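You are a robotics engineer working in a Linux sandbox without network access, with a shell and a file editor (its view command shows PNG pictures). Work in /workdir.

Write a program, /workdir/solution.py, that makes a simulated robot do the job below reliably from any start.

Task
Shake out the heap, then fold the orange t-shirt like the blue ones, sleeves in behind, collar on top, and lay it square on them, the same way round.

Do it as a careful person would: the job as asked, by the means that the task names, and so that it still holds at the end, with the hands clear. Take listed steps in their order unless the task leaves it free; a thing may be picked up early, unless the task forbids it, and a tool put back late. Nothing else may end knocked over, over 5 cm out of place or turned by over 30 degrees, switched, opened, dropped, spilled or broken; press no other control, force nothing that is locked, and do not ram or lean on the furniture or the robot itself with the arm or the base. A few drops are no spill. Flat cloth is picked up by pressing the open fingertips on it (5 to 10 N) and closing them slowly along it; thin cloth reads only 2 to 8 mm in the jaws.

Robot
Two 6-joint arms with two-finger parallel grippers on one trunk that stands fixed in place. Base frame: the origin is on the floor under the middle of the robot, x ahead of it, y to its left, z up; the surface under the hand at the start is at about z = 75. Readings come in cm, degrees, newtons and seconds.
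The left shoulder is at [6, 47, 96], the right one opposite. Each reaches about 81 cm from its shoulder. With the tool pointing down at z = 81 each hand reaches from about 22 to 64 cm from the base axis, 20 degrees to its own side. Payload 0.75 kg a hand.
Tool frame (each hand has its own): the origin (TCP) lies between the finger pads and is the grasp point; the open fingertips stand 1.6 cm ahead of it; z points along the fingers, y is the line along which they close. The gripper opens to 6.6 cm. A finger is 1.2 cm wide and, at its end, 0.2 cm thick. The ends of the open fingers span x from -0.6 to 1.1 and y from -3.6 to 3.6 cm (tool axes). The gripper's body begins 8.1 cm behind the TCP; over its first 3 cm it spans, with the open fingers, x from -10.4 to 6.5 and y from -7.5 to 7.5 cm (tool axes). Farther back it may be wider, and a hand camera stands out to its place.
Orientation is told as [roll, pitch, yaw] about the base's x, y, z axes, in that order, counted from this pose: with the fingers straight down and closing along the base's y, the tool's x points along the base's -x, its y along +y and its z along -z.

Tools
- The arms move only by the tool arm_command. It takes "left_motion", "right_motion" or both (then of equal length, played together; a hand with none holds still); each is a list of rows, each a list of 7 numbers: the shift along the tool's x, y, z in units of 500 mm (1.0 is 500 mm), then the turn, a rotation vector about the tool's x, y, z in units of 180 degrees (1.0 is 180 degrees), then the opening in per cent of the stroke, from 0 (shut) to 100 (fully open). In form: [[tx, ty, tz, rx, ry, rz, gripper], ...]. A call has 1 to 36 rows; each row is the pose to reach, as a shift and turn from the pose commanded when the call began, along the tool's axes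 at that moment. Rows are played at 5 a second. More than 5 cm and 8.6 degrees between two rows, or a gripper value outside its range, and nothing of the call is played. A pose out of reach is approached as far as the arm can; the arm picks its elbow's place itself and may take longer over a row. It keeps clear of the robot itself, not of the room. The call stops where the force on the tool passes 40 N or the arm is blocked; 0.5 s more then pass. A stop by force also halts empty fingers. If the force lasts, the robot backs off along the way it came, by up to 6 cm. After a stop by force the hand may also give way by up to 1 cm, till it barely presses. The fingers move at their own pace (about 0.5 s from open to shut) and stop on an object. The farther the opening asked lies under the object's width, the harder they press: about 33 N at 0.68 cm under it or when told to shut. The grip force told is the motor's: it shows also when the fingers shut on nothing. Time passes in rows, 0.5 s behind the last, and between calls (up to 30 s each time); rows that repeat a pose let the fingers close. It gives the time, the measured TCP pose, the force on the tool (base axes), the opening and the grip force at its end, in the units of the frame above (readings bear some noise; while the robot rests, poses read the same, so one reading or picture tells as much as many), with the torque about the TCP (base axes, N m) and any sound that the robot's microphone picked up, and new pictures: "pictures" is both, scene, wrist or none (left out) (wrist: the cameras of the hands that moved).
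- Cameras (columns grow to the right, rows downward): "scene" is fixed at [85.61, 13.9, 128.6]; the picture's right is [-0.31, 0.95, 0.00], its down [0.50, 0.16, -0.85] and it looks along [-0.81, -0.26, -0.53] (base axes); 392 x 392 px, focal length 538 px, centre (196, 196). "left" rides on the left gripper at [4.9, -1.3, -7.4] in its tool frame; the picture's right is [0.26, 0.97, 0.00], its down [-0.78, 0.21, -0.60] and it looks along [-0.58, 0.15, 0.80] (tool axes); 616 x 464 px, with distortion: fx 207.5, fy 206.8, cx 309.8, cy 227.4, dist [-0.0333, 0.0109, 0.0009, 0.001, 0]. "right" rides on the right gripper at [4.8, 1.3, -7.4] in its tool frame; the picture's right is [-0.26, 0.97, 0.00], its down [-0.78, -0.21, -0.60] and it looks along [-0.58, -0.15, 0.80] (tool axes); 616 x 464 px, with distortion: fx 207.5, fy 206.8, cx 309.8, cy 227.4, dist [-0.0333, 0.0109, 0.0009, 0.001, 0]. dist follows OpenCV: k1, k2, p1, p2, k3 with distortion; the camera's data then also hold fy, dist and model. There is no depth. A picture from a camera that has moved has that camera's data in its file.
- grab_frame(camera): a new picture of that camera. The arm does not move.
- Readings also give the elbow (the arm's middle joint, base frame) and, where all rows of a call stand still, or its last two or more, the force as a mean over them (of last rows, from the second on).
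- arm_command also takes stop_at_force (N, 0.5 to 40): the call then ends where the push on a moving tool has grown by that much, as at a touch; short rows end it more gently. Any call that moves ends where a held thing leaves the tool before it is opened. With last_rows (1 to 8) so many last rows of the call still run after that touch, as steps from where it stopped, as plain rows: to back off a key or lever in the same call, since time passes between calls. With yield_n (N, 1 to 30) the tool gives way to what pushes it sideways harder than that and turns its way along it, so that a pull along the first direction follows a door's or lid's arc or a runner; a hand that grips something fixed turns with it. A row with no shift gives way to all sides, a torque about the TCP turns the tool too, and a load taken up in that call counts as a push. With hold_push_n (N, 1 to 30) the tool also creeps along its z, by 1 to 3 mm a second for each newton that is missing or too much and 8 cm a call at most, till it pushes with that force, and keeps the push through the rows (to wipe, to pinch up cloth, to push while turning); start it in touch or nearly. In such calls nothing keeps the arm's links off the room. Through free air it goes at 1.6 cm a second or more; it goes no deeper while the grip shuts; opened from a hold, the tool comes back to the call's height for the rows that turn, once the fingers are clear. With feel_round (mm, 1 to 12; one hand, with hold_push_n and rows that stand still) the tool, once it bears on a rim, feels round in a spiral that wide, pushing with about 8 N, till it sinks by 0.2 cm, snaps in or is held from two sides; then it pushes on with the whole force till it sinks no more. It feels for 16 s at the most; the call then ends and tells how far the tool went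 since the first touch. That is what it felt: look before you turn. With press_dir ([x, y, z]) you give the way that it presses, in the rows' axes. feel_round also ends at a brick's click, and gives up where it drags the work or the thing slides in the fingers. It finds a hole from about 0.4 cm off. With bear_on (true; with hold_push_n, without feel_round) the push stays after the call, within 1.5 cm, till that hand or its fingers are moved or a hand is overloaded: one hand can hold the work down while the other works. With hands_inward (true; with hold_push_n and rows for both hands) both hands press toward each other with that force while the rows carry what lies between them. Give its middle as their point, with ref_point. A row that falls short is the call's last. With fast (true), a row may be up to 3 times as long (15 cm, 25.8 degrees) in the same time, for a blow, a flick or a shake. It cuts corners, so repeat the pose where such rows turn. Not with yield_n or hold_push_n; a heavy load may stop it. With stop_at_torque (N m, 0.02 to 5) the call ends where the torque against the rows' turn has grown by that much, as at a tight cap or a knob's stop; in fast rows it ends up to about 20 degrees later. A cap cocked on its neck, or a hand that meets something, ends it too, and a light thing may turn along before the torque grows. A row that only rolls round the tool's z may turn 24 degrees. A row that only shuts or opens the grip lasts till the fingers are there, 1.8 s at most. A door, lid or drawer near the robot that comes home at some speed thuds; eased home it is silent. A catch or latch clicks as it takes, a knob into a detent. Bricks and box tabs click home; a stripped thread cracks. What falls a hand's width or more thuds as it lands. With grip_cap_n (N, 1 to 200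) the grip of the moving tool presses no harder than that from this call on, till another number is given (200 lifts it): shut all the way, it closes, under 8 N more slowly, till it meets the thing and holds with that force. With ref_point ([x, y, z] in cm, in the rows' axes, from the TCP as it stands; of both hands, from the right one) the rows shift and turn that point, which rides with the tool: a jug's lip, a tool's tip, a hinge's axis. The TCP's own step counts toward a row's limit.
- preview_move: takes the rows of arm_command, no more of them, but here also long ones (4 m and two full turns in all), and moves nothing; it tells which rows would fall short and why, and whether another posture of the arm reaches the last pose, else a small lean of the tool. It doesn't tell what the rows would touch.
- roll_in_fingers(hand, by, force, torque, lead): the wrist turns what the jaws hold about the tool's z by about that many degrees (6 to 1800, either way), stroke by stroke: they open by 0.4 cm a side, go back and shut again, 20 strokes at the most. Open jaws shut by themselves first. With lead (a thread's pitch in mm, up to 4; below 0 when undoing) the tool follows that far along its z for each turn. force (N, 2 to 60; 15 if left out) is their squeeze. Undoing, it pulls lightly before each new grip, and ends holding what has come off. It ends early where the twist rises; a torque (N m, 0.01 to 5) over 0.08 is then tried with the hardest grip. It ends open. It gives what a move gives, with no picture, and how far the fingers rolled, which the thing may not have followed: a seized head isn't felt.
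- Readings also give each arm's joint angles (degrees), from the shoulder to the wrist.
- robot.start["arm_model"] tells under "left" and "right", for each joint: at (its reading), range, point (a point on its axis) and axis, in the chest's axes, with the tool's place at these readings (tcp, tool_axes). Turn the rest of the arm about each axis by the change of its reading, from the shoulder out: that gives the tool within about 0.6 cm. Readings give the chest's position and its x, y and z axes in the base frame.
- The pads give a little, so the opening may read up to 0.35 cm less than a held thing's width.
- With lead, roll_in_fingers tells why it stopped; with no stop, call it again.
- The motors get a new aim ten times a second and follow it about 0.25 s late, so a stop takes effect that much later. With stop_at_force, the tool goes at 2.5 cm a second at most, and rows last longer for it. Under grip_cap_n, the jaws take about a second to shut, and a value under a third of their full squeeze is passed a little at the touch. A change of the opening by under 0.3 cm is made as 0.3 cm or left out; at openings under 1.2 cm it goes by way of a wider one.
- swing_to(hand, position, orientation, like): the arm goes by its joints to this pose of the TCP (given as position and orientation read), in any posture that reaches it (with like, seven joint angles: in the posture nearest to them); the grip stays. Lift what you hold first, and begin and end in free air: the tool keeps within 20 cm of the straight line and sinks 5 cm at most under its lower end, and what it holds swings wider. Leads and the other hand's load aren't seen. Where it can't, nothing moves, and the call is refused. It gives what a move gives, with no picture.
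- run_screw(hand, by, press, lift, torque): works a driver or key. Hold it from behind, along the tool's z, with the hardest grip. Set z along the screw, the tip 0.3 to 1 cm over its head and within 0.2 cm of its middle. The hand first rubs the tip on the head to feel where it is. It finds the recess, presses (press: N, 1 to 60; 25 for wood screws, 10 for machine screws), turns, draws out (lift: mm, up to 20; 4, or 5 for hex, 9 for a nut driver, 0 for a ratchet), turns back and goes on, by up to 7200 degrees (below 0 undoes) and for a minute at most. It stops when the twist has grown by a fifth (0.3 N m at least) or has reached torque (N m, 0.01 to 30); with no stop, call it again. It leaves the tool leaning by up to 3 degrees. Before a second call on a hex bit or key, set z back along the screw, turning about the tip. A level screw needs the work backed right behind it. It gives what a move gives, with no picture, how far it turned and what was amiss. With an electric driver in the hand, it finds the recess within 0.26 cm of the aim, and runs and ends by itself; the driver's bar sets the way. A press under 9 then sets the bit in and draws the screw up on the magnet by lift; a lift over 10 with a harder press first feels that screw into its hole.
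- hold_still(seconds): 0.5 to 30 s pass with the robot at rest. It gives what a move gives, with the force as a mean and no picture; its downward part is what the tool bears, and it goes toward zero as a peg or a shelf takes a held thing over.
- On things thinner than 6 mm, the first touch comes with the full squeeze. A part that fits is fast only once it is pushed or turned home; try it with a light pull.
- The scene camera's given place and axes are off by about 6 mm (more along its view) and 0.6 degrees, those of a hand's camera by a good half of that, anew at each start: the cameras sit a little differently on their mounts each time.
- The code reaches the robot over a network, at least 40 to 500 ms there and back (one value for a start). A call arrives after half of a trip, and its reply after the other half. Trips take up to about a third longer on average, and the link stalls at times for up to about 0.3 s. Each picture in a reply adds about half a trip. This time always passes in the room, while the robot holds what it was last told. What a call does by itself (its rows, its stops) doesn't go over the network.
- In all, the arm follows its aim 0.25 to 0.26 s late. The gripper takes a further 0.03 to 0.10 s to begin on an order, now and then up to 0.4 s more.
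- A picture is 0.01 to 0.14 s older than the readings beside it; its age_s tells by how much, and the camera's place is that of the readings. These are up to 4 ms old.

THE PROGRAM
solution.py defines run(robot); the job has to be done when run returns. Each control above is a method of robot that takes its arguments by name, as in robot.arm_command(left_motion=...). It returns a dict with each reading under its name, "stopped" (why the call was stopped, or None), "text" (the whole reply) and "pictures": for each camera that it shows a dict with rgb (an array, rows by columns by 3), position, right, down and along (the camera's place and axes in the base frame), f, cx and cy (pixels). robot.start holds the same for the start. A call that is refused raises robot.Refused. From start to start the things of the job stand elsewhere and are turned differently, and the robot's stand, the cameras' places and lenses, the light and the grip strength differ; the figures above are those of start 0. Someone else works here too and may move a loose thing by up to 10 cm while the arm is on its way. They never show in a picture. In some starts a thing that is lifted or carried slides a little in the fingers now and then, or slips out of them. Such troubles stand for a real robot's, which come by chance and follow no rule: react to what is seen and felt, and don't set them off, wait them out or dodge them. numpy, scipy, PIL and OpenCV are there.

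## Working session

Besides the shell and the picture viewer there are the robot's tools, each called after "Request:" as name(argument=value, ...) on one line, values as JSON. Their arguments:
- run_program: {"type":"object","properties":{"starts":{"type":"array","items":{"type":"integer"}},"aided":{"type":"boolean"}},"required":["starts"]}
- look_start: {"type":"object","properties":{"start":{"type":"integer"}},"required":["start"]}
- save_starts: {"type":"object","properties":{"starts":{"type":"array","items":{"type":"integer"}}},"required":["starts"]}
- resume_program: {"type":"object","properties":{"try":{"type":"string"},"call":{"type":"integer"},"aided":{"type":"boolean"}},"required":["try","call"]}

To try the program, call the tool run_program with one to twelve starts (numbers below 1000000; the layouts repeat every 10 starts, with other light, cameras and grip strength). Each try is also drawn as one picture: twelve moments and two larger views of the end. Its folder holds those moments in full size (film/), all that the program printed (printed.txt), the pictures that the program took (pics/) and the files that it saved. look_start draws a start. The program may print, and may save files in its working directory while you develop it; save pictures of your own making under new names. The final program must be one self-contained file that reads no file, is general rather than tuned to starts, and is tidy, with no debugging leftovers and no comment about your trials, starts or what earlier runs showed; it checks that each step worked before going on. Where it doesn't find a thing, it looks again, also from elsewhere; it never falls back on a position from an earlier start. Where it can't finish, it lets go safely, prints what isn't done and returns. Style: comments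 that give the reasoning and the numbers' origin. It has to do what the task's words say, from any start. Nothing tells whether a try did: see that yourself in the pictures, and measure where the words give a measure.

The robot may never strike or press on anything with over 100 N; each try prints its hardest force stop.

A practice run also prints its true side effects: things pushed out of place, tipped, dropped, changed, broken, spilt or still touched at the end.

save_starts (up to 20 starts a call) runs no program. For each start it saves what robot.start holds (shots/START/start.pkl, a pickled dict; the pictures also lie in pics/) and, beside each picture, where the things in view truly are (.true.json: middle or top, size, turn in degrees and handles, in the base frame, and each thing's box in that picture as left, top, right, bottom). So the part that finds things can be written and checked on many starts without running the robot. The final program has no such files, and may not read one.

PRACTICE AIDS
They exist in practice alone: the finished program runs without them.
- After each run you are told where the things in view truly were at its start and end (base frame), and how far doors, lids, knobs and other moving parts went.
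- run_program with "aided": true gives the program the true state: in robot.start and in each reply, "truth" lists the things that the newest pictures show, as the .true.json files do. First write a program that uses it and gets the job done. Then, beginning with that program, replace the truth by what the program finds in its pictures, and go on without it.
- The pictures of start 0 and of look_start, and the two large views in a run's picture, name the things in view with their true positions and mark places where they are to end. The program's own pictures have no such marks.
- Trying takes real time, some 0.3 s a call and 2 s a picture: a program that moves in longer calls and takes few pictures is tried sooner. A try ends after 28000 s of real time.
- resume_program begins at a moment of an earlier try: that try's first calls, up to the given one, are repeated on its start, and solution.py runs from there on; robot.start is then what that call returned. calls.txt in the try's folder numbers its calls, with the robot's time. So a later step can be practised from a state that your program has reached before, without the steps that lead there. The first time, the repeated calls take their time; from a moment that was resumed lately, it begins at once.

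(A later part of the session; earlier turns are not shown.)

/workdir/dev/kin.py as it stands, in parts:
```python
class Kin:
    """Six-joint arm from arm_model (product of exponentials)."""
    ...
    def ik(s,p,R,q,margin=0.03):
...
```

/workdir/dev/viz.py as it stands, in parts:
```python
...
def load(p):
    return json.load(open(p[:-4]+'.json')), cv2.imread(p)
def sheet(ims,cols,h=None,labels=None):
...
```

View /workdir/pics/a.png

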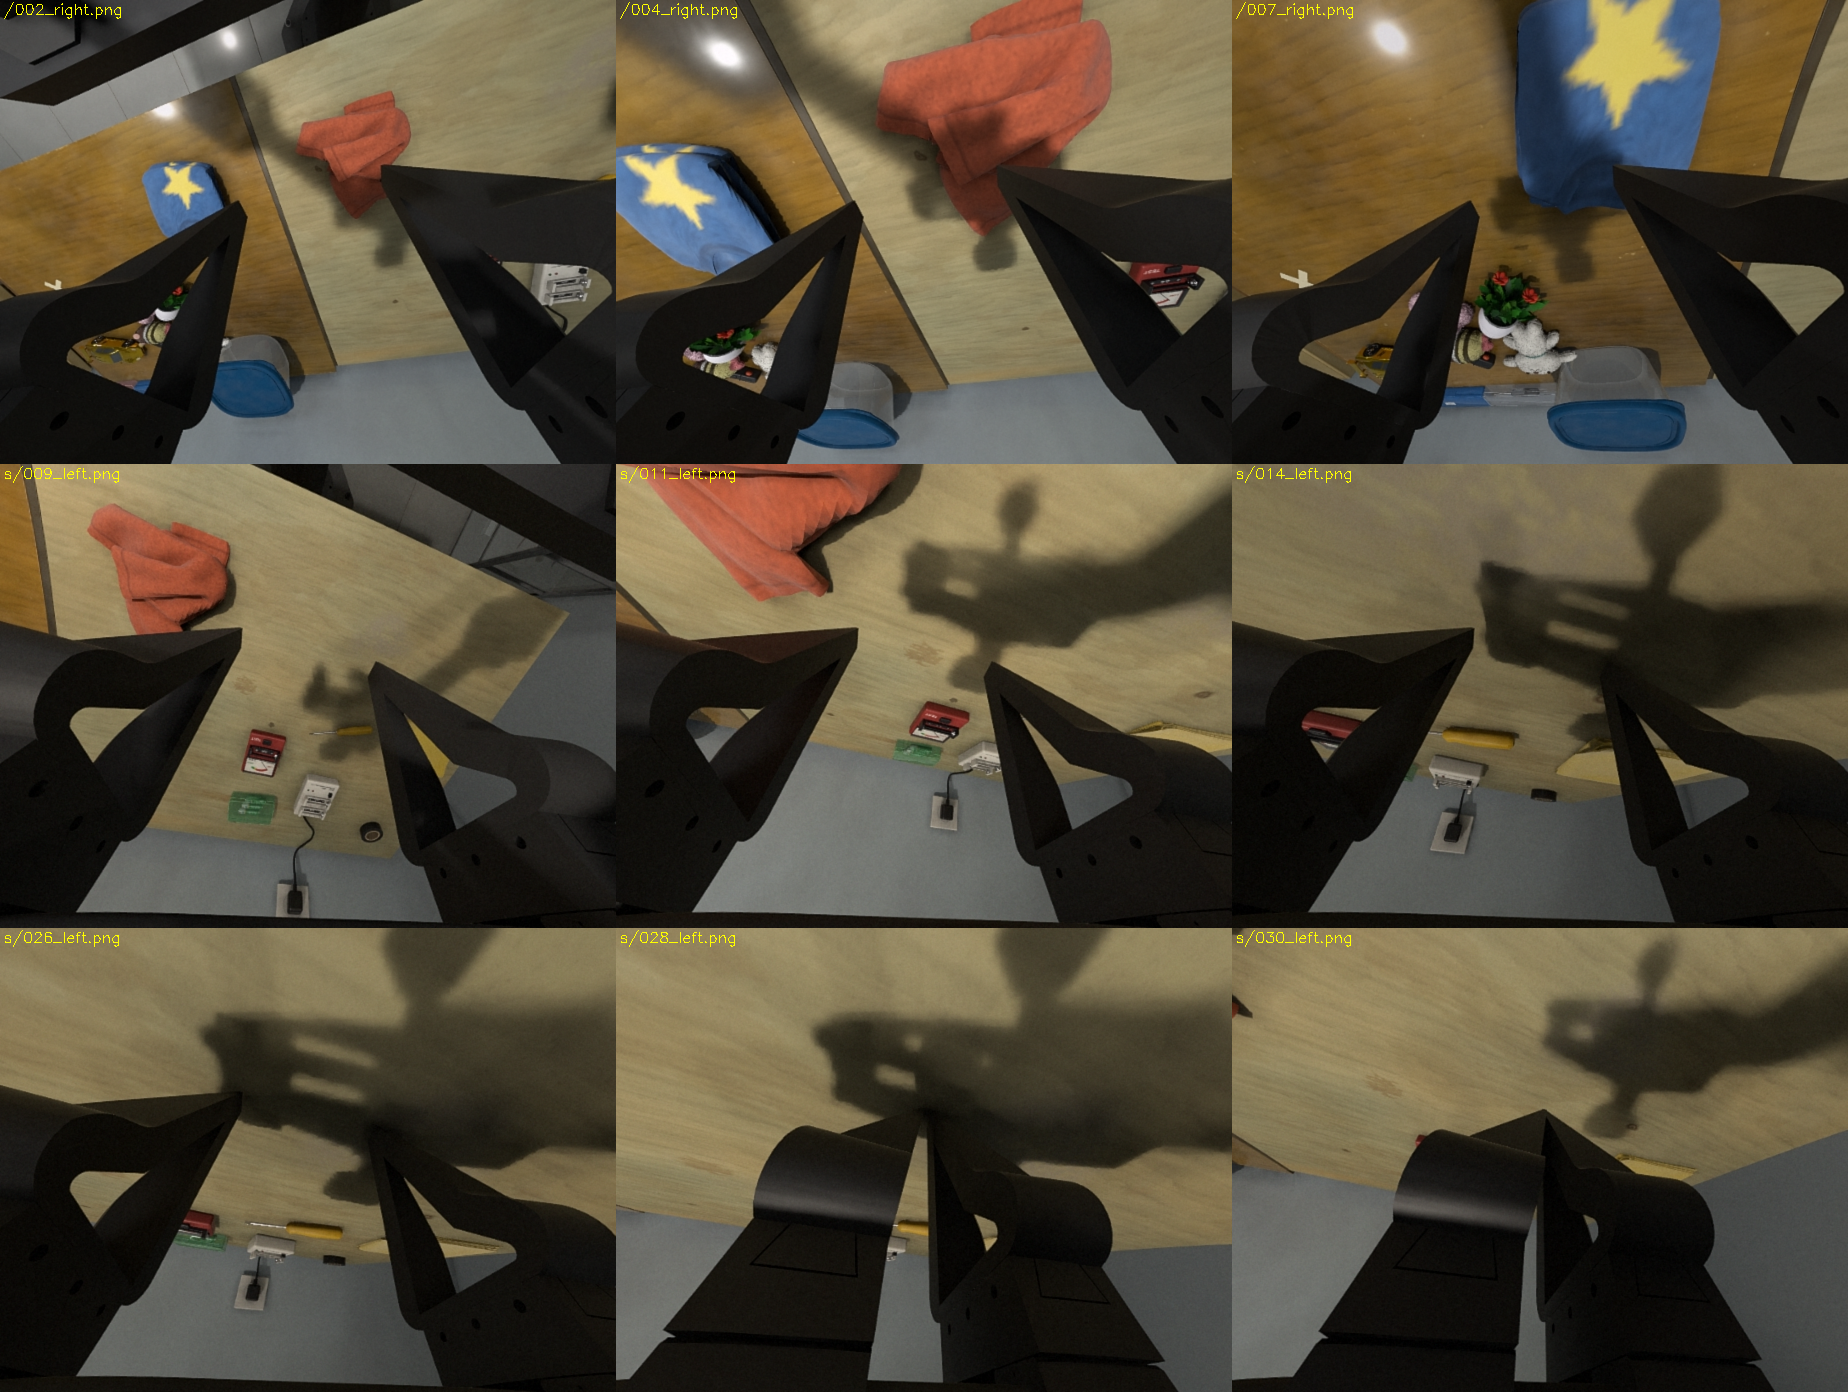

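```bash
cd /workdir && cat > dev/lib1.py <<'E'
import numpy as np, cv2, pickle, time
from scipy.spatial.transform import Rotation as Rot, Slerp
R0=np.diag([-1.,1.,-1.])
def rpy(r=0,p=0,y=0): return Rot.from_euler('xyz',[r,p,y],degrees=True).as_matrix()@R0
def to_rpy(R): return Rot.from_matrix(R@R0.T).as_euler('xyz',degrees=True)
def lean(yaw,tilt=0,toward=0):
    """tool yawed by yaw, fingers leaning by tilt toward the azimuth toward"""
    a=np.radians(toward)
    return Rot.from_rotvec(np.radians(tilt)*np.array([np.sin(a),-np.cos(a),0])).as_matrix()@rpy(0,0,yaw)
HANDS=('left','right')
A=np.array
E
cat dev/kin.py >> dev/lib1.py
cat >> dev/lib1.py <<'E'
import glob
class Bot:
    def __init__(s,robot,model=None):
        s.r=robot; s.last=robot.start; s.log=[]; s.n=0; s.truth=None
        s.cmd={}
        m=robot.start.get('arm_model') or MODEL
        s.kin={h:Kin(m[h],A([0,0,96.]),np.eye(3)) for h in HANDS}
        for h in HANDS:
            w=s.last[h+'_gripper_width']
            s.cmd[h]=[s.pos(h),s.rot(h),100 if w>6.4 else (0 if w<1.2 else 100*w/6.6)]
    def pos(s,h): return np.array(s.last[h+'_position'],float)
    def rot(s,h): return rpy(*s.last[h+'_orientation'])
    def q(s,h): return np.radians(A(s.last[h+'_joint angles'])[s.kin[h].use])
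    def shirt(s):
        for t in s.truth or []:
            if 'orange' in t.get('name',''): return t
    def note(s,tag):
        L=s.last
        print(tag,'t',L['t'],'stop',L['stopped'])
        for h in HANDS:
            print('   ',h,'p',L[h+'_position'],'cmd',np.round(s.cmd[h][0],2),'o',L[h+'_orientation'],'cmd',np.round(to_rpy(s.cmd[h][1]),1),'F',L[h+'_force'],'w',L[h+'_gripper_width'])
    def rows(s,h,path):
        p0,Rc,_=s.cmd[h]
        return [[*(Rc.T@(p-p0)/50),*(Rot.from_matrix(Rc.T@R).as_rotvec()/np.pi),float(np.clip(g,0,100))] for p,R,g in path]
    def play(s,paths,pictures='none',**kw):
        n=len(next(iter(paths.values())))
        for h,path in paths.items():
            q=s.q(h)
            for p,R,g in path:
                q=s.kin[h].ik(p,R,q)
                if q is None: s.save(); raise RuntimeError('unreachable %s %s %s'%(h,p.round(1),to_rpy(R).round()))
        for i in range(0,n,36):
            a={h+'_motion':[[float(v) for v in r] for r in s.rows(h,p[i:i+36])] for h,p in paths.items()}
            s.last=s.r.arm_command(**a,pictures=pictures if i+36>=n else 'none',**kw)
            for h,p in paths.items(): s.cmd[h]=list(p[i:i+36][-1])
            ex=[l for l in s.last['text'].split('\n') if not l.startswith(('left_','right_','t:','chest','left joints allow','right joints allow'))]
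            if ex: print('  TEXT',ex)
            if s.last['stopped'] or 'out of reach' in s.last['text'] or 'hold_push_n' in kw:
                for h in paths: s.cmd[h][0]=s.pos(h); s.cmd[h][1]=s.rot(h)
                break
        return s.last
    def seg(s,a,b,n):
        sl=Slerp([0,1],Rot.from_matrix([a[1],b[1]]))
        return [(a[0]+(b[0]-a[0])*t,sl(t).as_matrix(),a[2]+(b[2]-a[2])*t) for t in np.arange(1,n+1)/n]
    def go(s,step=4.0,turn=8.0,hold=0,n=1,pictures='none',opts={},**tg):
        ways={}
        for h,t in tg.items():
            t=t if isinstance(t,list) else [t]
            cur=s.cmd[h]; w=[cur]
            for q in t:
                q=tuple(q)+(None,)*(3-len(q))
                cur=(np.array(q[0],float) if q[0] is not None else cur[0],q[1] if q[1] is not None else cur[1],q[2] if q[2] is not None else cur[2]); w.append(cur)
            ways[h]=w
        paths={h:[] for h in ways}
        for k in range(len(next(iter(ways.values())))-1):
            m=max(max(np.linalg.norm(w[k+1][0]-w[k][0])/step,np.degrees(Rot.from_matrix(w[k][1].T@w[k+1][1]).magnitude())/turn) for w in ways.values())
            m=max(n,int(np.ceil(m)))
            for h,w in ways.items(): paths[h]+=s.seg(w[k],w[k+1],m)
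        for h in paths: paths[h]+=[paths[h][-1]]*hold
        return s.play(paths,pictures,**opts)
    def snap(s,cam,tag=''):
        r=s.r.grab_frame(camera=cam)
        p=r['pictures'][cam]
        s.truth=r.get('truth')
        if s.shirt(): print('    TRUTH',tag,{k:v for k,v in s.shirt().items() if k not in('name','box','corners')})
        s.log.append(dict(tag=tag,cam=cam,pic=p,truth=r.get('truth'),read={k:v for k,v in s.last.items() if k not in('pictures','truth','arm_model')}))
        return p
    def save(s): pickle.dump(s.log,open('log.pkl','wb'))
E
python3 - <<'E' >> dev/lib1.py
import pickle
print('MODEL=',pickle.load(open('/workdir/shots/0/start.pkl','rb'))['arm_model'])
E
cat > dev/e2.py <<'E'
def run(robot):
    b=Bot(robot); t0=time.time()
    for h in HANDS: b.cmd[h][1]=rpy()
    b.go(left=([30,25,105],lean(0),0),right=([38,-12,102],lean(0),0),hold=2); b.note('v1')
    b.snap('right','v1')
    b.go(right=([42,-12,92],lean(0),0),hold=2); b.note('v2'); b.snap('right','v2')
    b.go(right=([40,-22,90],lean(90,20,90),0),hold=2); b.note('v3'); b.snap('right','v3')
    b.go(right=([42,-12,92],lean(170,20,45),0),hold=2); b.note('v3'); b.snap('right','v3')
    b.go(right=[([38,-20,92],lean(90),100),([37.5,-17.5,82],lean(0),100)],hold=2); b.note('v4'); b.snap('right','v4')
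    b.go(right=([37.5,-17.5,77.5],),step=2,hold=2); b.note('low')
    b.go(right=(None,),hold=5,opts=dict(hold_push_n=7)); b.note('push'); b.snap('right','push')
    b.go(right=(None,None,0),n=8,hold=3,opts=dict(hold_push_n=7)); b.note('shut'); b.snap('right','shut')
    print('real',time.time()-t0)
    b.go(right=([37.5,-15,90],),step=3); b.note('up'); b.snap('scene','up')
    b.go(left=([40,22,95],lean(-90,45,-90),0),right=([37.5,-12,112],lean(0,15,45)),step=3,hold=3); b.note('up'); b.snap('scene','up'); b.snap('left','up');b.snap('right','up')
    b.save()
    print('real',time.time()-t0)
E
cat dev/lib1.py dev/e2.py > solution.py
cat > dev/show.py <<'E'
import sys; sys.path.insert(0,'/workdir/dev')
from viz import *
run=sys.argv[1] if len(sys.argv)>1 and sys.argv[1]!='-' else sorted(glob.glob('/workdir/runs/*'))[-1]
if not os.path.exists(run): run=glob.glob('/workdir/runs/%s*'%run)[0]
log=pickle.load(open(run+'/log.pkl','rb'))
sel=eval('list(range(len(log)))[%s]'%sys.argv[2]) if len(sys.argv)>2 else range(len(log))
cols=int(sys.argv[3]) if len(sys.argv)>3 else 3
h=int(sys.argv[4]) if len(sys.argv)>4 else None
cv2.imwrite('/workdir/pics/a.png',sheet([log[i]['pic']['rgb'][...,::-1] for i in sel],cols,h=h,labels=['%d %s %s'%(i,log[i]['cam'],log[i]['tag']) for i in sel]))
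print(run,len(log))
E
```

```text
(no output)
```

Request:
run_program(starts=[0], aided=true)

```text
start 0: the program ran to its end; ended at 33 s after 21 calls; force stops 0; side effects: bear tee is still touched; picture: runs/004_start0/film.png
truly, at the start (base frame, cm): orange t-shirt middle [41.2, -8.8, 77.1], its own corners (two of the hem, then the upper outer ends) [[38.5, -18.5, 75.2], [42.6, -15.2, 77.1], [52.8, -12.7, 75.3], [34.2, -1.7, 75.1]], the middle of its top edge [50.3, -8.3, 75.8], 27% lying open; screwdriver middle [59.2, 26.3, 75.8], turned -70.0 degrees; test button middle [65.0, 12.0, 77.0], slid to -0.0 (shut 0.0, open 0.3); folded blue t-shirt middle [42.1, -44.4, 78.0], turned -102.0 degrees; battery tester middle [69.0, 12.0, 76.5], turned -90.0 degrees; folded blue t-shirt middle [41.6, -46.0, 76.0], turned -105.0 degrees; charger switch middle [75.0, 29.4, 77.9], slid to 0.0 (shut 0.0, open 1.4); duster middle [59.0, 48.0, 75.3], its own corners [[50.4, 54.5, 75.1], [50.4, 53.9, 75.3], [50.8, 54.0, 75.4], [51.2, 54.3, 75.6]], 27% lying open
truly, at the end (base frame, cm): orange t-shirt middle [37.9, -11.2, 90.6], its own corners (two of the hem, then the upper outer ends) [[38.8, -11.5, 108.5], [35.6, -15.8, 91.8], [46.9, -8.9, 75.1], [30.9, -14.1, 84.0]], the middle of its top edge [36.8, -12.5, 77.3], 14% lying open; screwdriver middle [59.2, 26.3, 75.8], turned -70.0 degrees; test button middle [65.0, 12.0, 77.0], slid to -0.0 (shut 0.0, open 0.3); battery tester middle [69.0, 12.0, 76.5], turned -90.0 degrees; duster middle [59.0, 48.0, 75.3], its own corners [[50.4, 54.5, 75.1], [50.4, 53.9, 75.3], [50.8, 54.0, 75.4], [51.2, 54.3, 75.6]], 27% lying open; battery charger middle [78.0, 27.0, 76.9], turned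 -90.0 degrees
truly, parts that move: test button slides from 0 (shut) to 3 (open) mm: -0 at the start, -0 to -0 on the way, -0 at the end; charger switch slides from 0 (shut) to 14 (open) mm: 0 at the start, 0 to 0 on the way, 0 at the end; tester spring slides from 0 (shut) to 3 (open) mm: -0 at the start, -0 to -0 on the way, -0 at the end
, -2.0, -0.2] w 0.0
    right p [37.57, -17.83, 77.92] cmd [ 37.5 -17.5  77.5] o [-0.3, 0.3, 0.2] cmd [ 0.  0. -0.] F [1.3, -0.4, 1.9] w 6.59
push t 19.1 stop None
    left p [29.96, 24.75, 105.18] cmd [ 30.  25. 105.] o [1.0, 0.9, -0.1] cmd [0. 0. 0.] F [1.4, -1.3, 0.0] w 0.0
    right p [37.74, -17.61, 76.96] cmd [ 37.74 -17.61  76.96] o [0.3, -0.2, 0.1] cmd [ 0.3 -0.2  0.1] F [-1.2, -2.7, 11.5] w 6.57
    TRUTH push {'centre': [41.2, -8.9, 76.9], 'top_z': 81.0, 'own_corners': [[38.3, -18.4, 75.5], [42.6, -15.2, 76.9], [52.8, -12.7, 75.3], [34.2, -1.7, 75.1]], 'lies_open': 0.26, 'neck': [50.3, -8.3, 75.8]}
shut t 27.2 stop None
    left p [29.95, 24.8, 105.2] cmd [ 30.  25. 105.] o [1.0, 0.9, -0.1] cmd [0. 0. 0.] F [-0.1, -2.1, 0.4] w 0.0
    right p [37.65, -17.21, 76.89] cmd [ 37.65 -17.21  76.89] o [0.5, -0.4, 0.1] cmd [ 0.5 -0.4  0.1] F [0.2, 1.8, 9.0] w 0.34
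    TRUTH shut {'centre': [41.0, -9.8, 76.9], 'top_z': 80.9, 'own_corners': [[38.2, -16.3, 75.3], [43.3, -15.9, 76.7], [53.2, -12.0, 75.3], [33.4, -2.8, 75.2]], 'lies_open': 0.25, 'neck': [50.2, -8.0, 75.8]}
real 74.58531999588013
up t 28.8 stop None
    left p [29.95, 24.81, 105.2] cmd [ 30.  25. 105.] o [1.0, 0.9, -0.1] cmd [0. 0. 0.] F [0.8, -1.1, -0.1] w 0.0
    right p [37.16, -15.88, 87.83] cmd [ 37.5 -15.   90. ] o [-1.7, 1.7, 0.0] cmd [ 0.5 -0.4  0.1] F [0.1, -0.6, -2.8] w 0.34
    TRUTH up {'centre': [40.8, -9.7, 78.1], 'top_z': 89.8, 'own_corners': [[37.8, -15.3, 86.3], [43.2, -15.9, 76.7], [53.2, -12.0, 75.3], [33.4, -2.8, 75.1]], 'lies_open': 0.25, 'neck': [50.2, -8.0, 75.8]}
up t 32.6 stop None
    left p [39.47, 21.91, 95.14] cmd [40. 22. 95.] o [-1.3, -44.4, -89.7] cmd [ -0. -45. -90.] F [-5.1, 0.0, 0.5] w 0.0
    right p [37.84, -12.1, 109.71] cmd [ 37.5 -12.  112. ] o [8.3, -8.7, -0.6] cmd [ 10.7 -10.5  -1. ] F [-0.3, -1.7, -3.4] w 0.34
    TRUTH up {'centre': [37.9, -11.3, 90.6], 'top_z': 112.0, 'own_corners': [[38.8, -11.5, 108.5], [35.6, -15.9, 91.8], [46.9, -8.9, 75.1], [31.9, -14.2, 83.9]], 'lies_open': 0.14, 'neck': [36.7, -12.6, 77.3]}
    TRUTH up {'centre': [37.9, -11.3, 90.6], 'top_z': 112.0, 'own_corners': [[38.8, -11.5, 108.5], [35.6, -15.8, 91.8], [46.9, -8.9, 75.1], [31.5, -14.2, 84.0]], 'lies_open': 0.14, 'neck': [36.8, -12.6, 77.3]}
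    TRUTH up {'centre': [37.9, -11.2, 90.6], 'top_z': 112.0, 'own_corners': [[38.8, -11.5, 108.5], [35.6, -15.8, 91.8], [46.9, -8.9, 75.1], [31.0, -14.1, 84.0]], 'lies_open': 0.14, 'neck': [36.8, -12.6, 77.3]}
real 103.57900404930115
```

```bash
cd /workdir; python3 dev/show.py; cat $(ls -d runs/* | tail -1)/printed.txt | cut -c1-300
```

```text
/workdir/runs/004_start0 11
v1 t 1.8 stop None
    left p [30.01, 24.56, 105.16] cmd [ 30.  25. 105.] o [0.9, 0.8, -0.3] cmd [0. 0. 0.] F [3.3, -4.8, 1.9] w 0.0
    right p [38.08, -12.3, 101.89] cmd [ 38. -12. 102.] o [-1.1, 0.8, 0.1] cmd [0. 0. 0.] F [-5.6, -6.9, -2.1] w 0.0
    TRUTH v1 {'centre': [41.2, -8.8, 77.1], 'top_z': 81.2, 'own_corners': [[38.5, -18.5, 75.2], [42.6, -15.2, 77.1], [52.8, -12.7, 75.3], [34.2, -1.7, 75.1]], 'lies_open': 0.27, 'neck': [50.3, -8.3, 75.8]}
v2 t 3.4 stop None
    left p [29.99, 24.61, 105.15] cmd [ 30.  25. 105.] o [0.9, 0.8, -0.2] cmd [0. 0. 0.] F [4.0, -2.7, 1.4] w 0.0
    right p [41.79, -11.71, 92.39] cmd [ 42. -12.  92.] o [-0.6, 0.5, 0.0] cmd [0. 0. 0.] F [0.5, 0.9, 2.7] w 0.0
    TRUTH v2 {'centre': [41.2, -8.8, 77.1], 'top_z': 81.2, 'own_corners': [[38.5, -18.5, 75.2], [42.6, -15.2, 77.1], [52.8, -12.7, 75.3], [34.2, -1.7, 75.1]], 'lies_open': 0.27, 'neck': [50.3, -8.3, 75.8]}
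v3 t 6.8 stop None
    left p [29.97, 24.65, 105.15] cmd [ 30.  25. 105.] o [1.0, 0.9, -0.2] cmd [0. 0. 0.] F [2.6, -3.0, 0.6] w 0.0
    right p [39.85, -21.83, 89.63] cmd [ 40. -22.  90.] o [1.4, -18.9, 89.9] cmd [  0. -20.  90.] F [6.0, 2.5, -1.3] w 0.0
    TRUTH v3 {'centre': [41.2, -8.8, 77.1], 'top_z': 81.2, 'own_corners': [[38.5, -18.5, 75.2], [42.6, -15.2, 77.1], [52.8, -12.7, 75.3], [34.2, -1.7, 75.1]], 'lies_open': 0.27, 'neck': [50.3, -8.3, 75.8]}
v3 t 10.1 stop None
    left p [29.96, 24.68, 105.15] cmd [ 30.  25. 105.] o [1.0, 0.9, -0.2] cmd [0. 0. 0.] F [2.2, -2.4, -0.1] w 0.0
    right p [41.85, -12.45, 91.87] cmd [ 42. -12.  92.] o [-15.5, 10.5, 168.2] cmd [-16.6  11.3 168.3] F [-2.1, -2.0, 0.4] w 0.0
    TRUTH v3 {'centre': [41.2, -8.8, 77.1], 'top_z': 81.2, 'own_corners': [[38.5, -18.5, 75.2], [42.6, -15.2, 77.1], [52.8, -12.7, 75.3], [34.2, -1.7, 75.1]], 'lies_open': 0.27, 'neck': [50.3, -8.3, 75.8]}
v4 t 15.7 stop None
    left p [29.96, 24.73, 105.17] cmd [ 30.  25. 105.] o [1.0, 0.9, -0.1] cmd [0. 0. 0.] F [2.0, -1.3, 0.2] w 0.0
    right p [37.59, -17.76, 82.29] cmd [ 37.5 -17.5  82. ] o [-0.4, 0.4, 0.4] cmd [ 0.  0. -0.] F [1.4, 1.9, 1.6] w 6.59
    TRUTH v4 {'centre': [41.2, -8.8, 77.1], 'top_z': 81.2, 'own_corners': [[38.5, -18.5, 75.2], [42.6, -15.2, 77.1], [52.8, -12.7, 75.3], [34.2, -1.7, 75.1]], 'lies_open': 0.27, 'neck': [50.3, -8.3, 75.8]}
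low t 17.4 stop None
    left p [29.96, 24.74, 105.18] cmd [ 30.  25. 105.] o [1.0, 0.9, -0.1] cmd [0. 0. 0.] F [1.5, -2.0, -0.2] w 0.0
    right p [37.57, -17.83, 77.92] cmd [ 37.5 -17.5  77.5] o [-0.3, 0.3, 0.2] cmd [ 0.  0. -0.] F [1.3, -0.4, 1.9] w 6.59
push t 19.1 stop None
    left p [29.96, 24.75, 105.18] cmd [ 30.  25. 105.] o [1.0, 0.9, -0.1] cmd [0. 0. 0.] F [1.4, -1.3, 0.0] w 0.0
    right p [37.74, -17.61, 76.96] cmd [ 37.74 -17.61  76.96] o [0.3, -0.2, 0.1] cmd [ 0.3 -0.2  0.1] F [-1.2, -2.7, 11.5] w 6.57
    TRUTH push {'centre': [41.2, -8.9, 76.9], 'top_z': 81.0, 'own_corners': [[38.3, -18.4, 75.5], [42.6, -15.2, 76.9], [52.8, -12.7, 75.3], [34.2, -1.7, 75.1]], 'lies_open': 0.26, 'neck': [50.3, -8.3, 75.8]}
shut t 27.2 stop None
    left p [29.95, 24.8, 105.2] cmd [ 30.  25. 105.] o [1.0, 0.9, -0.1] cmd [0. 0. 0.] F [-0.1, -2.1, 0.4] w 0.0
    right p [37.65, -17.21, 76.89] cmd [ 37.65 -17.21  76.89] o [0.5, -0.4, 0.1] cmd [ 0.5 -0.4  0.1] F [0.2, 1.8, 9.0] w 0.34
    TRUTH shut {'centre': [41.0, -9.8, 76.9], 'top_z': 80.9, 'own_corners': [[38.2, -16.3, 75.3], [43.3, -15.9, 76.7], [53.2, -12.0, 75.3], [33.4, -2.8, 75.2]], 'lies_open': 0.25, 'neck': [50.2, -8.0, 75.8]}
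real 74.58531999588013
up t 28.8 stop None
    left p [29.95, 24.81, 105.2] cmd [ 30.  25. 105.] o [1.0, 0.9, -0.1] cmd [0. 0. 0.] F [0.8, -1.1, -0.1] w 0.0
    right p [37.16, -15.88, 87.83] cmd [ 37.5 -15.   90. ] o [-1.7, 1.7, 0.0] cmd [ 0.5 -0.4  0.1] F [0.1, -0.6, -2.8] w 0.34
    TRUTH up {'centre': [40.8, -9.7, 78.1], 'top_z': 89.8, 'own_corners': [[37.8, -15.3, 86.3], [43.2, -15.9, 76.7], [53.2, -12.0, 75.3], [33.4, -2.8, 75.1]], 'lies_open': 0.25, 'neck': [50.2, -8.0, 75.8]}
up t 32.6 stop None
    left p [39.47, 21.91, 95.14] cmd [40. 22. 95.] o [-1.3, -44.4, -89.7] cmd [ -0. -45. -90.] F [-5.1, 0.0, 0.5] w 0.0
    right p [37.84, -12.1, 109.71] cmd [ 37.5 -12.  112. ] o [8.3, -8.7, -0.6] cmd [ 10.7 -10.5  -1. ] F [-0.3, -1.7, -3.4] w 0.34
    TRUTH up {'centre': [37.9, -11.3, 90.6], 'top_z': 112.0, 'own_corners': [[38.8, -11.5, 108.5], [35.6, -15.9, 91.8], [46.9, -8.9, 75.1], [31.9, -14.2, 83.9]], 'lies_open': 0.14, 'neck': [36.7, -12.6, 77.3]}
    TRUTH up {'centre': [37.9, -11.3, 90.6], 'top_z': 112.0, 'own_corners': [[38.8, -11.5, 108.5], [35.6, -15.8, 91.8], [46.9, -8.9, 75.1], [31.5, -14.2, 84.0]], 'lies_open': 0.14, 'neck': [36.8, -12.6, 77.3]}
    TRUTH up {'centre': [37.9, -11.2, 90.6], 'top_z': 112.0, 'own_corners': [[38.8, -11.5, 108.5], [35.6, -15.8, 91.8], [46.9, -8.9, 75.1], [31.0, -14.1, 84.0]], 'lies_open': 0.14, 'neck': [36.8, -12.6, 77.3]}
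real 103.57900404930115
```

View /workdir/pics/a.png

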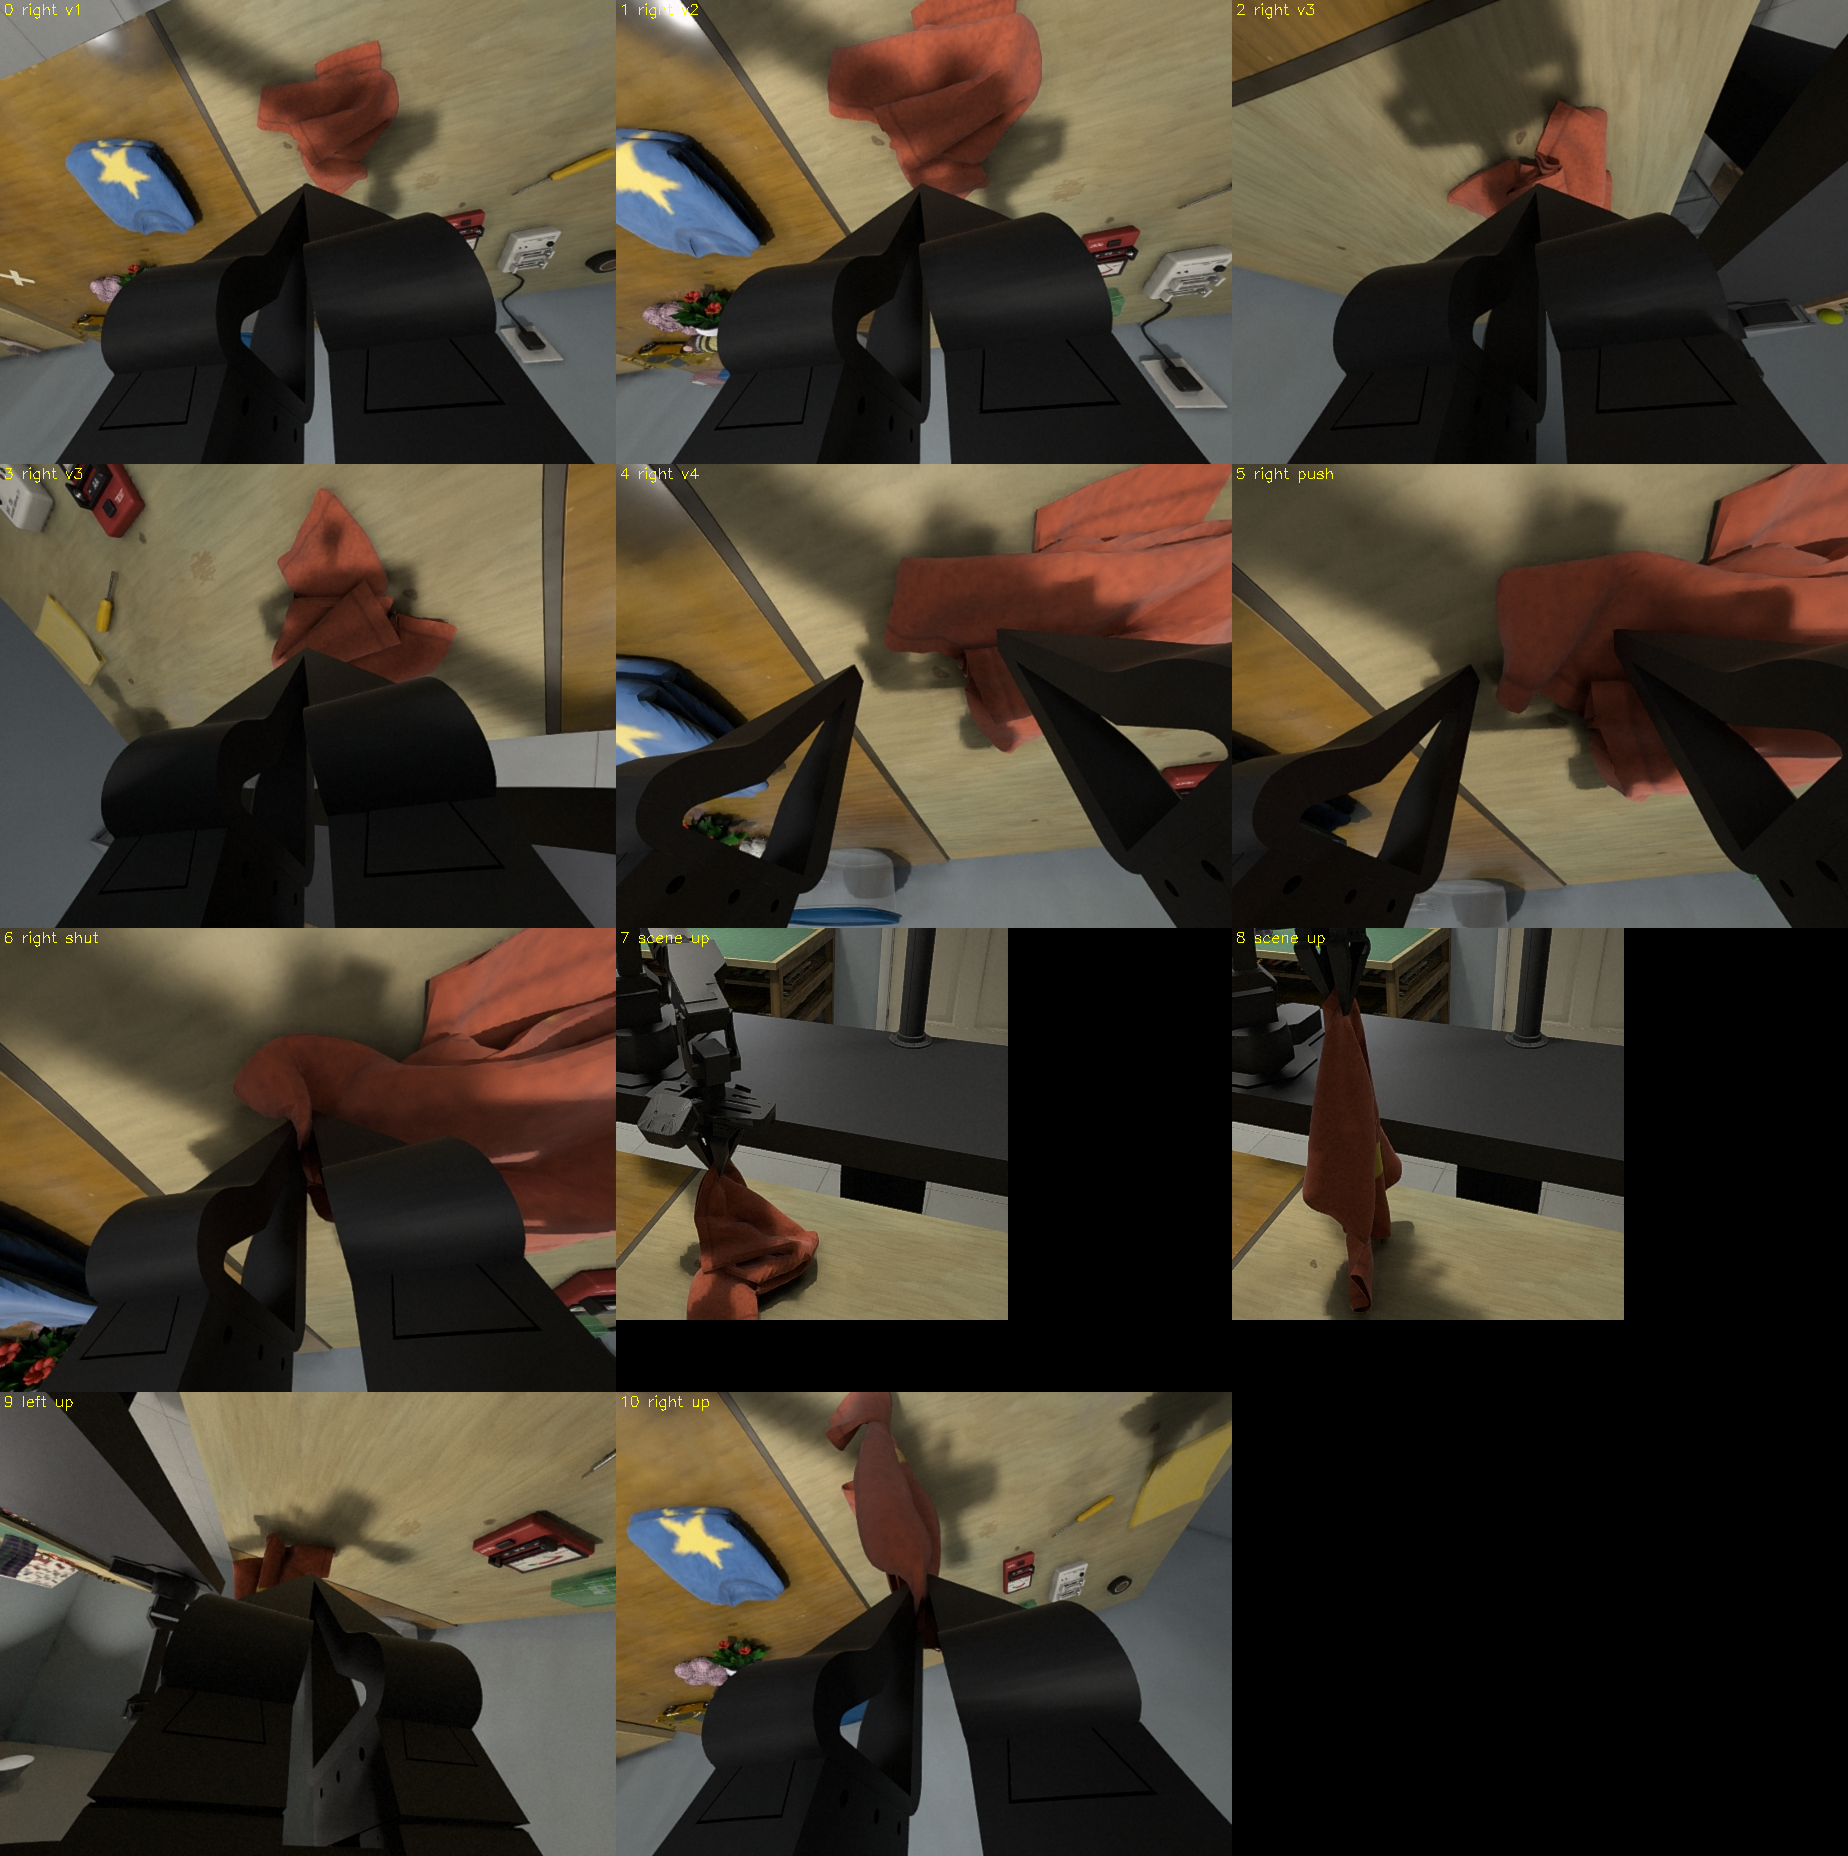

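```bash
cd /workdir && which gcc g++ cc clang; python3 -c "import numba" ; pip list 2>/dev/null | head -30; tail -8 runs/004_start0/calls.txt
python3 - <<'E'
s=open('/workdir/dev/lib1.py').read()
s=s.replace("""        for h in HANDS:
            print('   ',h,""","""        for h in HANDS:
            print('  ',h[0],""")
s=s.replace("print('    TRUTH',tag,{k:v for k,v in s.shirt().items() if k not in('name','box','corners')})","t=s.shirt(); print('  T',tag,'c',t['centre'],'top',t['top_z'],t['own_corners'],'neck',t.get('neck'),'open',t['lies_open'])")
open('/workdir/dev/lib1.py','w').write(s)
E
cat > dev/e3.py <<'E'
def run(robot):
    b=Bot(robot); t0=time.time()
    b.go(left=[([40,28,95],lean(-90,45,-90),100),([38,25,97],lean(-90,80,-90),100)],right=[([35,-8,116],lean(100,25,50)),([35,-8,116],lean(195,25,50))],hold=4)
    b.snap('scene','turned'); b.snap('left','turned')
    B=A(b.shirt()['own_corners'][1]); 
    R=lean(-90,80,-90)
    b.go(left=(B+[0,8,1.5],R,100),hold=2); b.snap('left','near'); 
    B=A(b.shirt()['own_corners'][1]); e=b.cmd['left'][0]-b.pos('left')
    b.go(left=(B+[0,-1,1.0]+e,R,100),step=3,hold=1); b.snap('left','at'); 
    b.go(left=(None,None,0)); b.note('shut')
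    b.go(left=([38,8,112],lean(-90,45,-90),0),right=([38,-9,112],lean(90,45,90),0),step=3,hold=2); b.note('spread')
    b.snap('scene','spread'); b.snap('left','spread')
    b.save()
    print('real',time.time()-t0)
E
cat dev/lib1.py dev/e3.py > solution.py
```

```text
14 27.2 s arm_command
15 27.2 s grab_frame
16 28.8 s arm_command
17 28.9 s grab_frame
18 32.6 s arm_command
19 32.7 s grab_frame
20 32.8 s grab_frame
21 32.9 s grab_frame
which: no gcc in (/usr/local/sbin:/usr/local/bin:/usr/sbin:/usr/bin:/sbin:/bin)
which: no g++ in (/usr/local/sbin:/usr/local/bin:/usr/sbin:/usr/bin:/sbin:/bin)
which: no cc in (/usr/local/sbin:/usr/local/bin:/usr/sbin:/usr/bin:/sbin:/bin)
which: no clang in (/usr/local/sbin:/usr/local/bin:/usr/sbin:/usr/bin:/sbin:/bin)
Traceback (most recent call last):
  File "<string>", line 1, in <module>
    import numba
ModuleNotFoundError: No module named 'numba'
```

Request:
resume_program(try="runs/004_start0", call=18, aided=true)

```text
start 0: the program ran to its end; ended at 48 s after 11 calls; force stops 0; side effects: bear tee is still touched; picture: runs/005_start0/film.png
truly, at the start (base frame, cm): orange t-shirt middle [41.2, -8.8, 77.1], its own corners (two of the hem, then the upper outer ends) [[38.5, -18.5, 75.2], [42.6, -15.2, 77.1], [52.8, -12.7, 75.3], [34.2, -1.7, 75.1]], the middle of its top edge [50.3, -8.3, 75.8], 27% lying open; screwdriver middle [59.2, 26.3, 75.8], turned -70.0 degrees; test button middle [65.0, 12.0, 77.0], slid to -0.0 (shut 0.0, open 0.3); folded blue t-shirt middle [42.1, -44.4, 78.0], turned -102.0 degrees; battery tester middle [69.0, 12.0, 76.5], turned -90.0 degrees; folded blue t-shirt middle [41.6, -46.0, 76.0], turned -105.0 degrees; charger switch middle [75.0, 29.4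, 77.9], slid to 0.0 (shut 0.0, open 1.4); duster middle [59.0, 48.0, 75.3], its own corners [[50.4, 54.5, 75.1], [50.4, 53.9, 75.3], [50.8, 54.0, 75.4], [51.2, 54.3, 75.6]], 27% lying open
truly, at the end (base frame, cm): orange t-shirt middle [37.5, -1.1, 95.6], its own corners (two of the hem, then the upper outer ends) [[37.7, -6.5, 111.9], [38.2, 9.6, 110.8], [41.0, 11.8, 83.9], [38.9, -11.1, 85.1]], the middle of its top edge [40.1, -1.9, 80.1], 14% lying open; test button middle [65.0, 12.0, 77.0], slid to -0.0 (shut 0.0, open 0.3)
truly, parts that move: test button slides from 0 (shut) to 3 (open) mm: -0 at the start, -0 to -0 on the way, -0 at the end; charger switch slides from 0 (shut) to 14 (open) mm: 0 at the start, 0 to 0 on the way, 0 at the end
  T turned c [37.0, -7.7, 97.5] top 118.4 [[34.6, -6.9, 115.0], [34.9, -1.1, 97.6], [38.8, -13.2, 80.1], [42.6, -7.7, 91.9]] neck [41.6, -2.7, 85.3] open 0.13
  T turned c [37.0, -7.7, 97.5] top 118.4 [[34.6, -6.9, 115.0], [34.9, -1.2, 97.6], [38.9, -13.1, 80.1], [42.7, -7.6, 91.9]] neck [41.9, -3.0, 85.3] open 0.13
  T near c [37.0, -7.4, 97.6] top 118.4 [[34.6, -6.9, 115.0], [33.6, -1.6, 97.4], [39.7, -12.1, 80.1], [42.7, -6.5, 92.0]] neck [41.0, -1.8, 85.4] open 0.12
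  T at c [37.1, -7.5, 97.6] top 118.4 [[34.6, -6.9, 115.0], [33.9, -1.3, 97.5], [39.6, -12.4, 80.2], [42.8, -6.9, 92.0]] neck [41.3, -2.3, 85.4] open 0.13
shut t 44.2 stop None
   l p [33.77, -2.54, 98.25] cmd [33.04 -2.9  98.48] o [3.1, -79.4, -92.6] cmd [ -0. -80. -90.] F [-3.2, 4.0, 1.6] w 0.21
   r p [34.92, -7.87, 116.3] cmd [ 35.  -8. 116.] o [-15.1, 20.4, -168.1] cmd [ -15.    20.3 -167.7] F [2.5, 2.5, -1.4] w 0.34
spread t 48.2 stop None
   l p [38.37, 7.88, 111.11] cmd [ 38.   8. 112.] o [-0.6, -44.3, -89.5] cmd [ -0. -45. -90.] F [-1.9, 0.5, -3.8] w 0.21
   r p [37.72, -8.55, 112.53] cmd [ 38.  -9. 112.] o [-0.8, -45.3, 91.7] cmd [  0. -45.  90.] F [7.0, 4.6, 1.9] w 0.34
  T spread c [37.5, -1.0, 95.6] top 114.3 [[37.7, -6.5, 111.9], [38.2, 9.6, 110.8], [40.9, 11.9, 83.9], [38.6, -10.9, 85.1]] neck [40.2, -1.8, 80.1] open 0.14
  T spread c [37.5, -1.1, 95.6] top 114.3 [[37.7, -6.5, 111.9], [38.2, 9.6, 110.8], [40.9, 11.9, 83.9], [38.8, -11.0, 85.1]] neck [40.1, -1.9, 80.1] open 0.15
real 70.3805820941925
```

```bash
cd /workdir; python3 dev/show.py - : 3 350
```

```text
/workdir/runs/005_start0 6
```

View /workdir/pics/a.png

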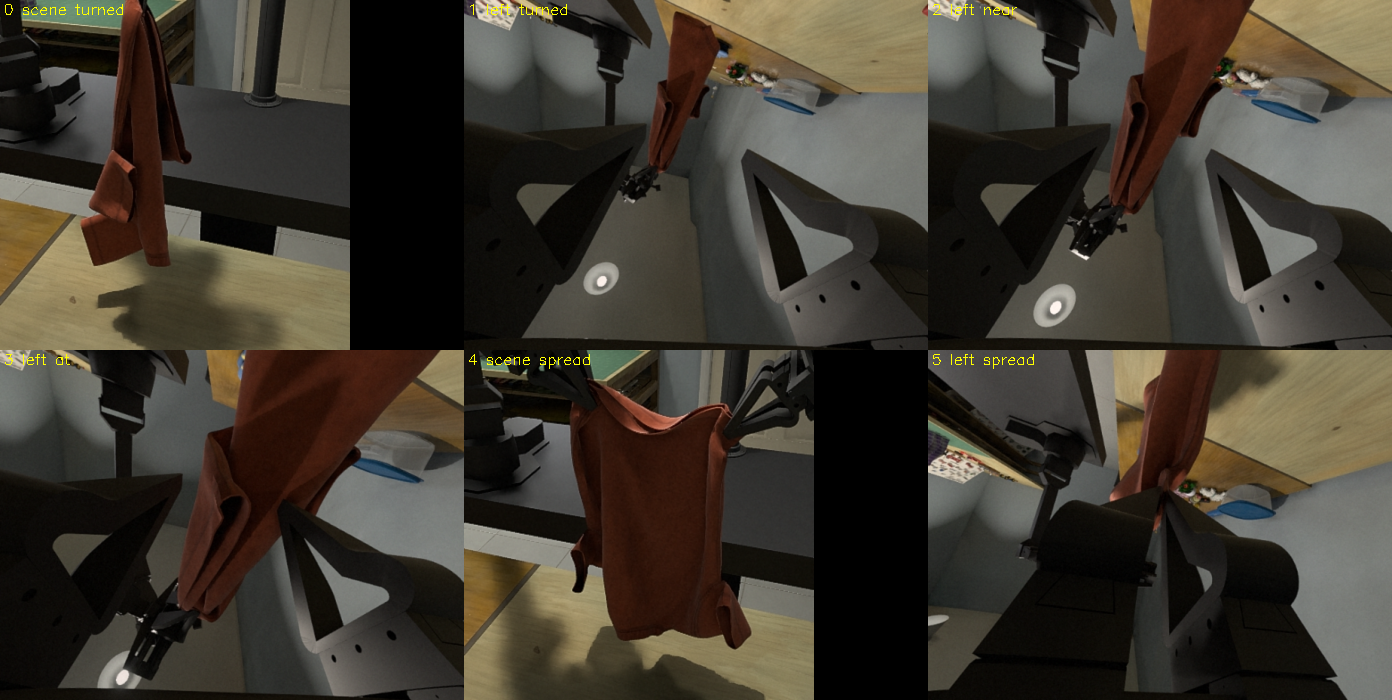

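```bash
cd /workdir && cat > dev/e4.py <<'E'
def both(b,x,z,half,yc=-3,tilt=45,g=0):
    return dict(left=([x,yc+half,z],lean(-90,tilt,-90),g),right=([x,yc-half,z],lean(90,tilt,90),g))
def way(b,pts,**k):
    w=[both(b,*p) for p in pts]
    return b.go(left=[i['left'] for i in w],right=[i['right'] for i in w],**k)
def run(robot):
    b=Bot(robot); t0=time.time()
    way(b,[(38,113,10.5)],hold=1); b.note('wide'); b.snap('scene','wide')
    way(b,[(27,113,10.5),(27,105,10.5),(40,88,10.5,-3,35),(55,78.5,10.5,-3,30)],step=4,hold=1); b.note('laid'); b.snap('scene','laid')
    b.go(left=(None,None,100),right=(None,None,100))
    way(b,[(55,84,15,-3,30,100)])
    b.go(left=([30,12,108],lean(0,10,-30),0),right=([30,-16,108],lean(0,10,30),0),hold=1)
    b.snap('left','flat'); b.snap('right','flat'); b.snap('scene','flat')
    b.go(left=([30,25,108],lean(0,10,-30),0),right=([36,-18,100],lean(90,30,90),0),hold=1)
    b.snap('right','flat')
    b.save()
    print('real',time.time()-t0)
E
cat dev/lib1.py dev/e4.py > solution.py; cat runs/005_start0/calls.txt | tail -4
```

```text
26 44.2 s arm_command
27 48.2 s arm_command
28 48.3 s grab_frame
29 48.3 s grab_frame
```

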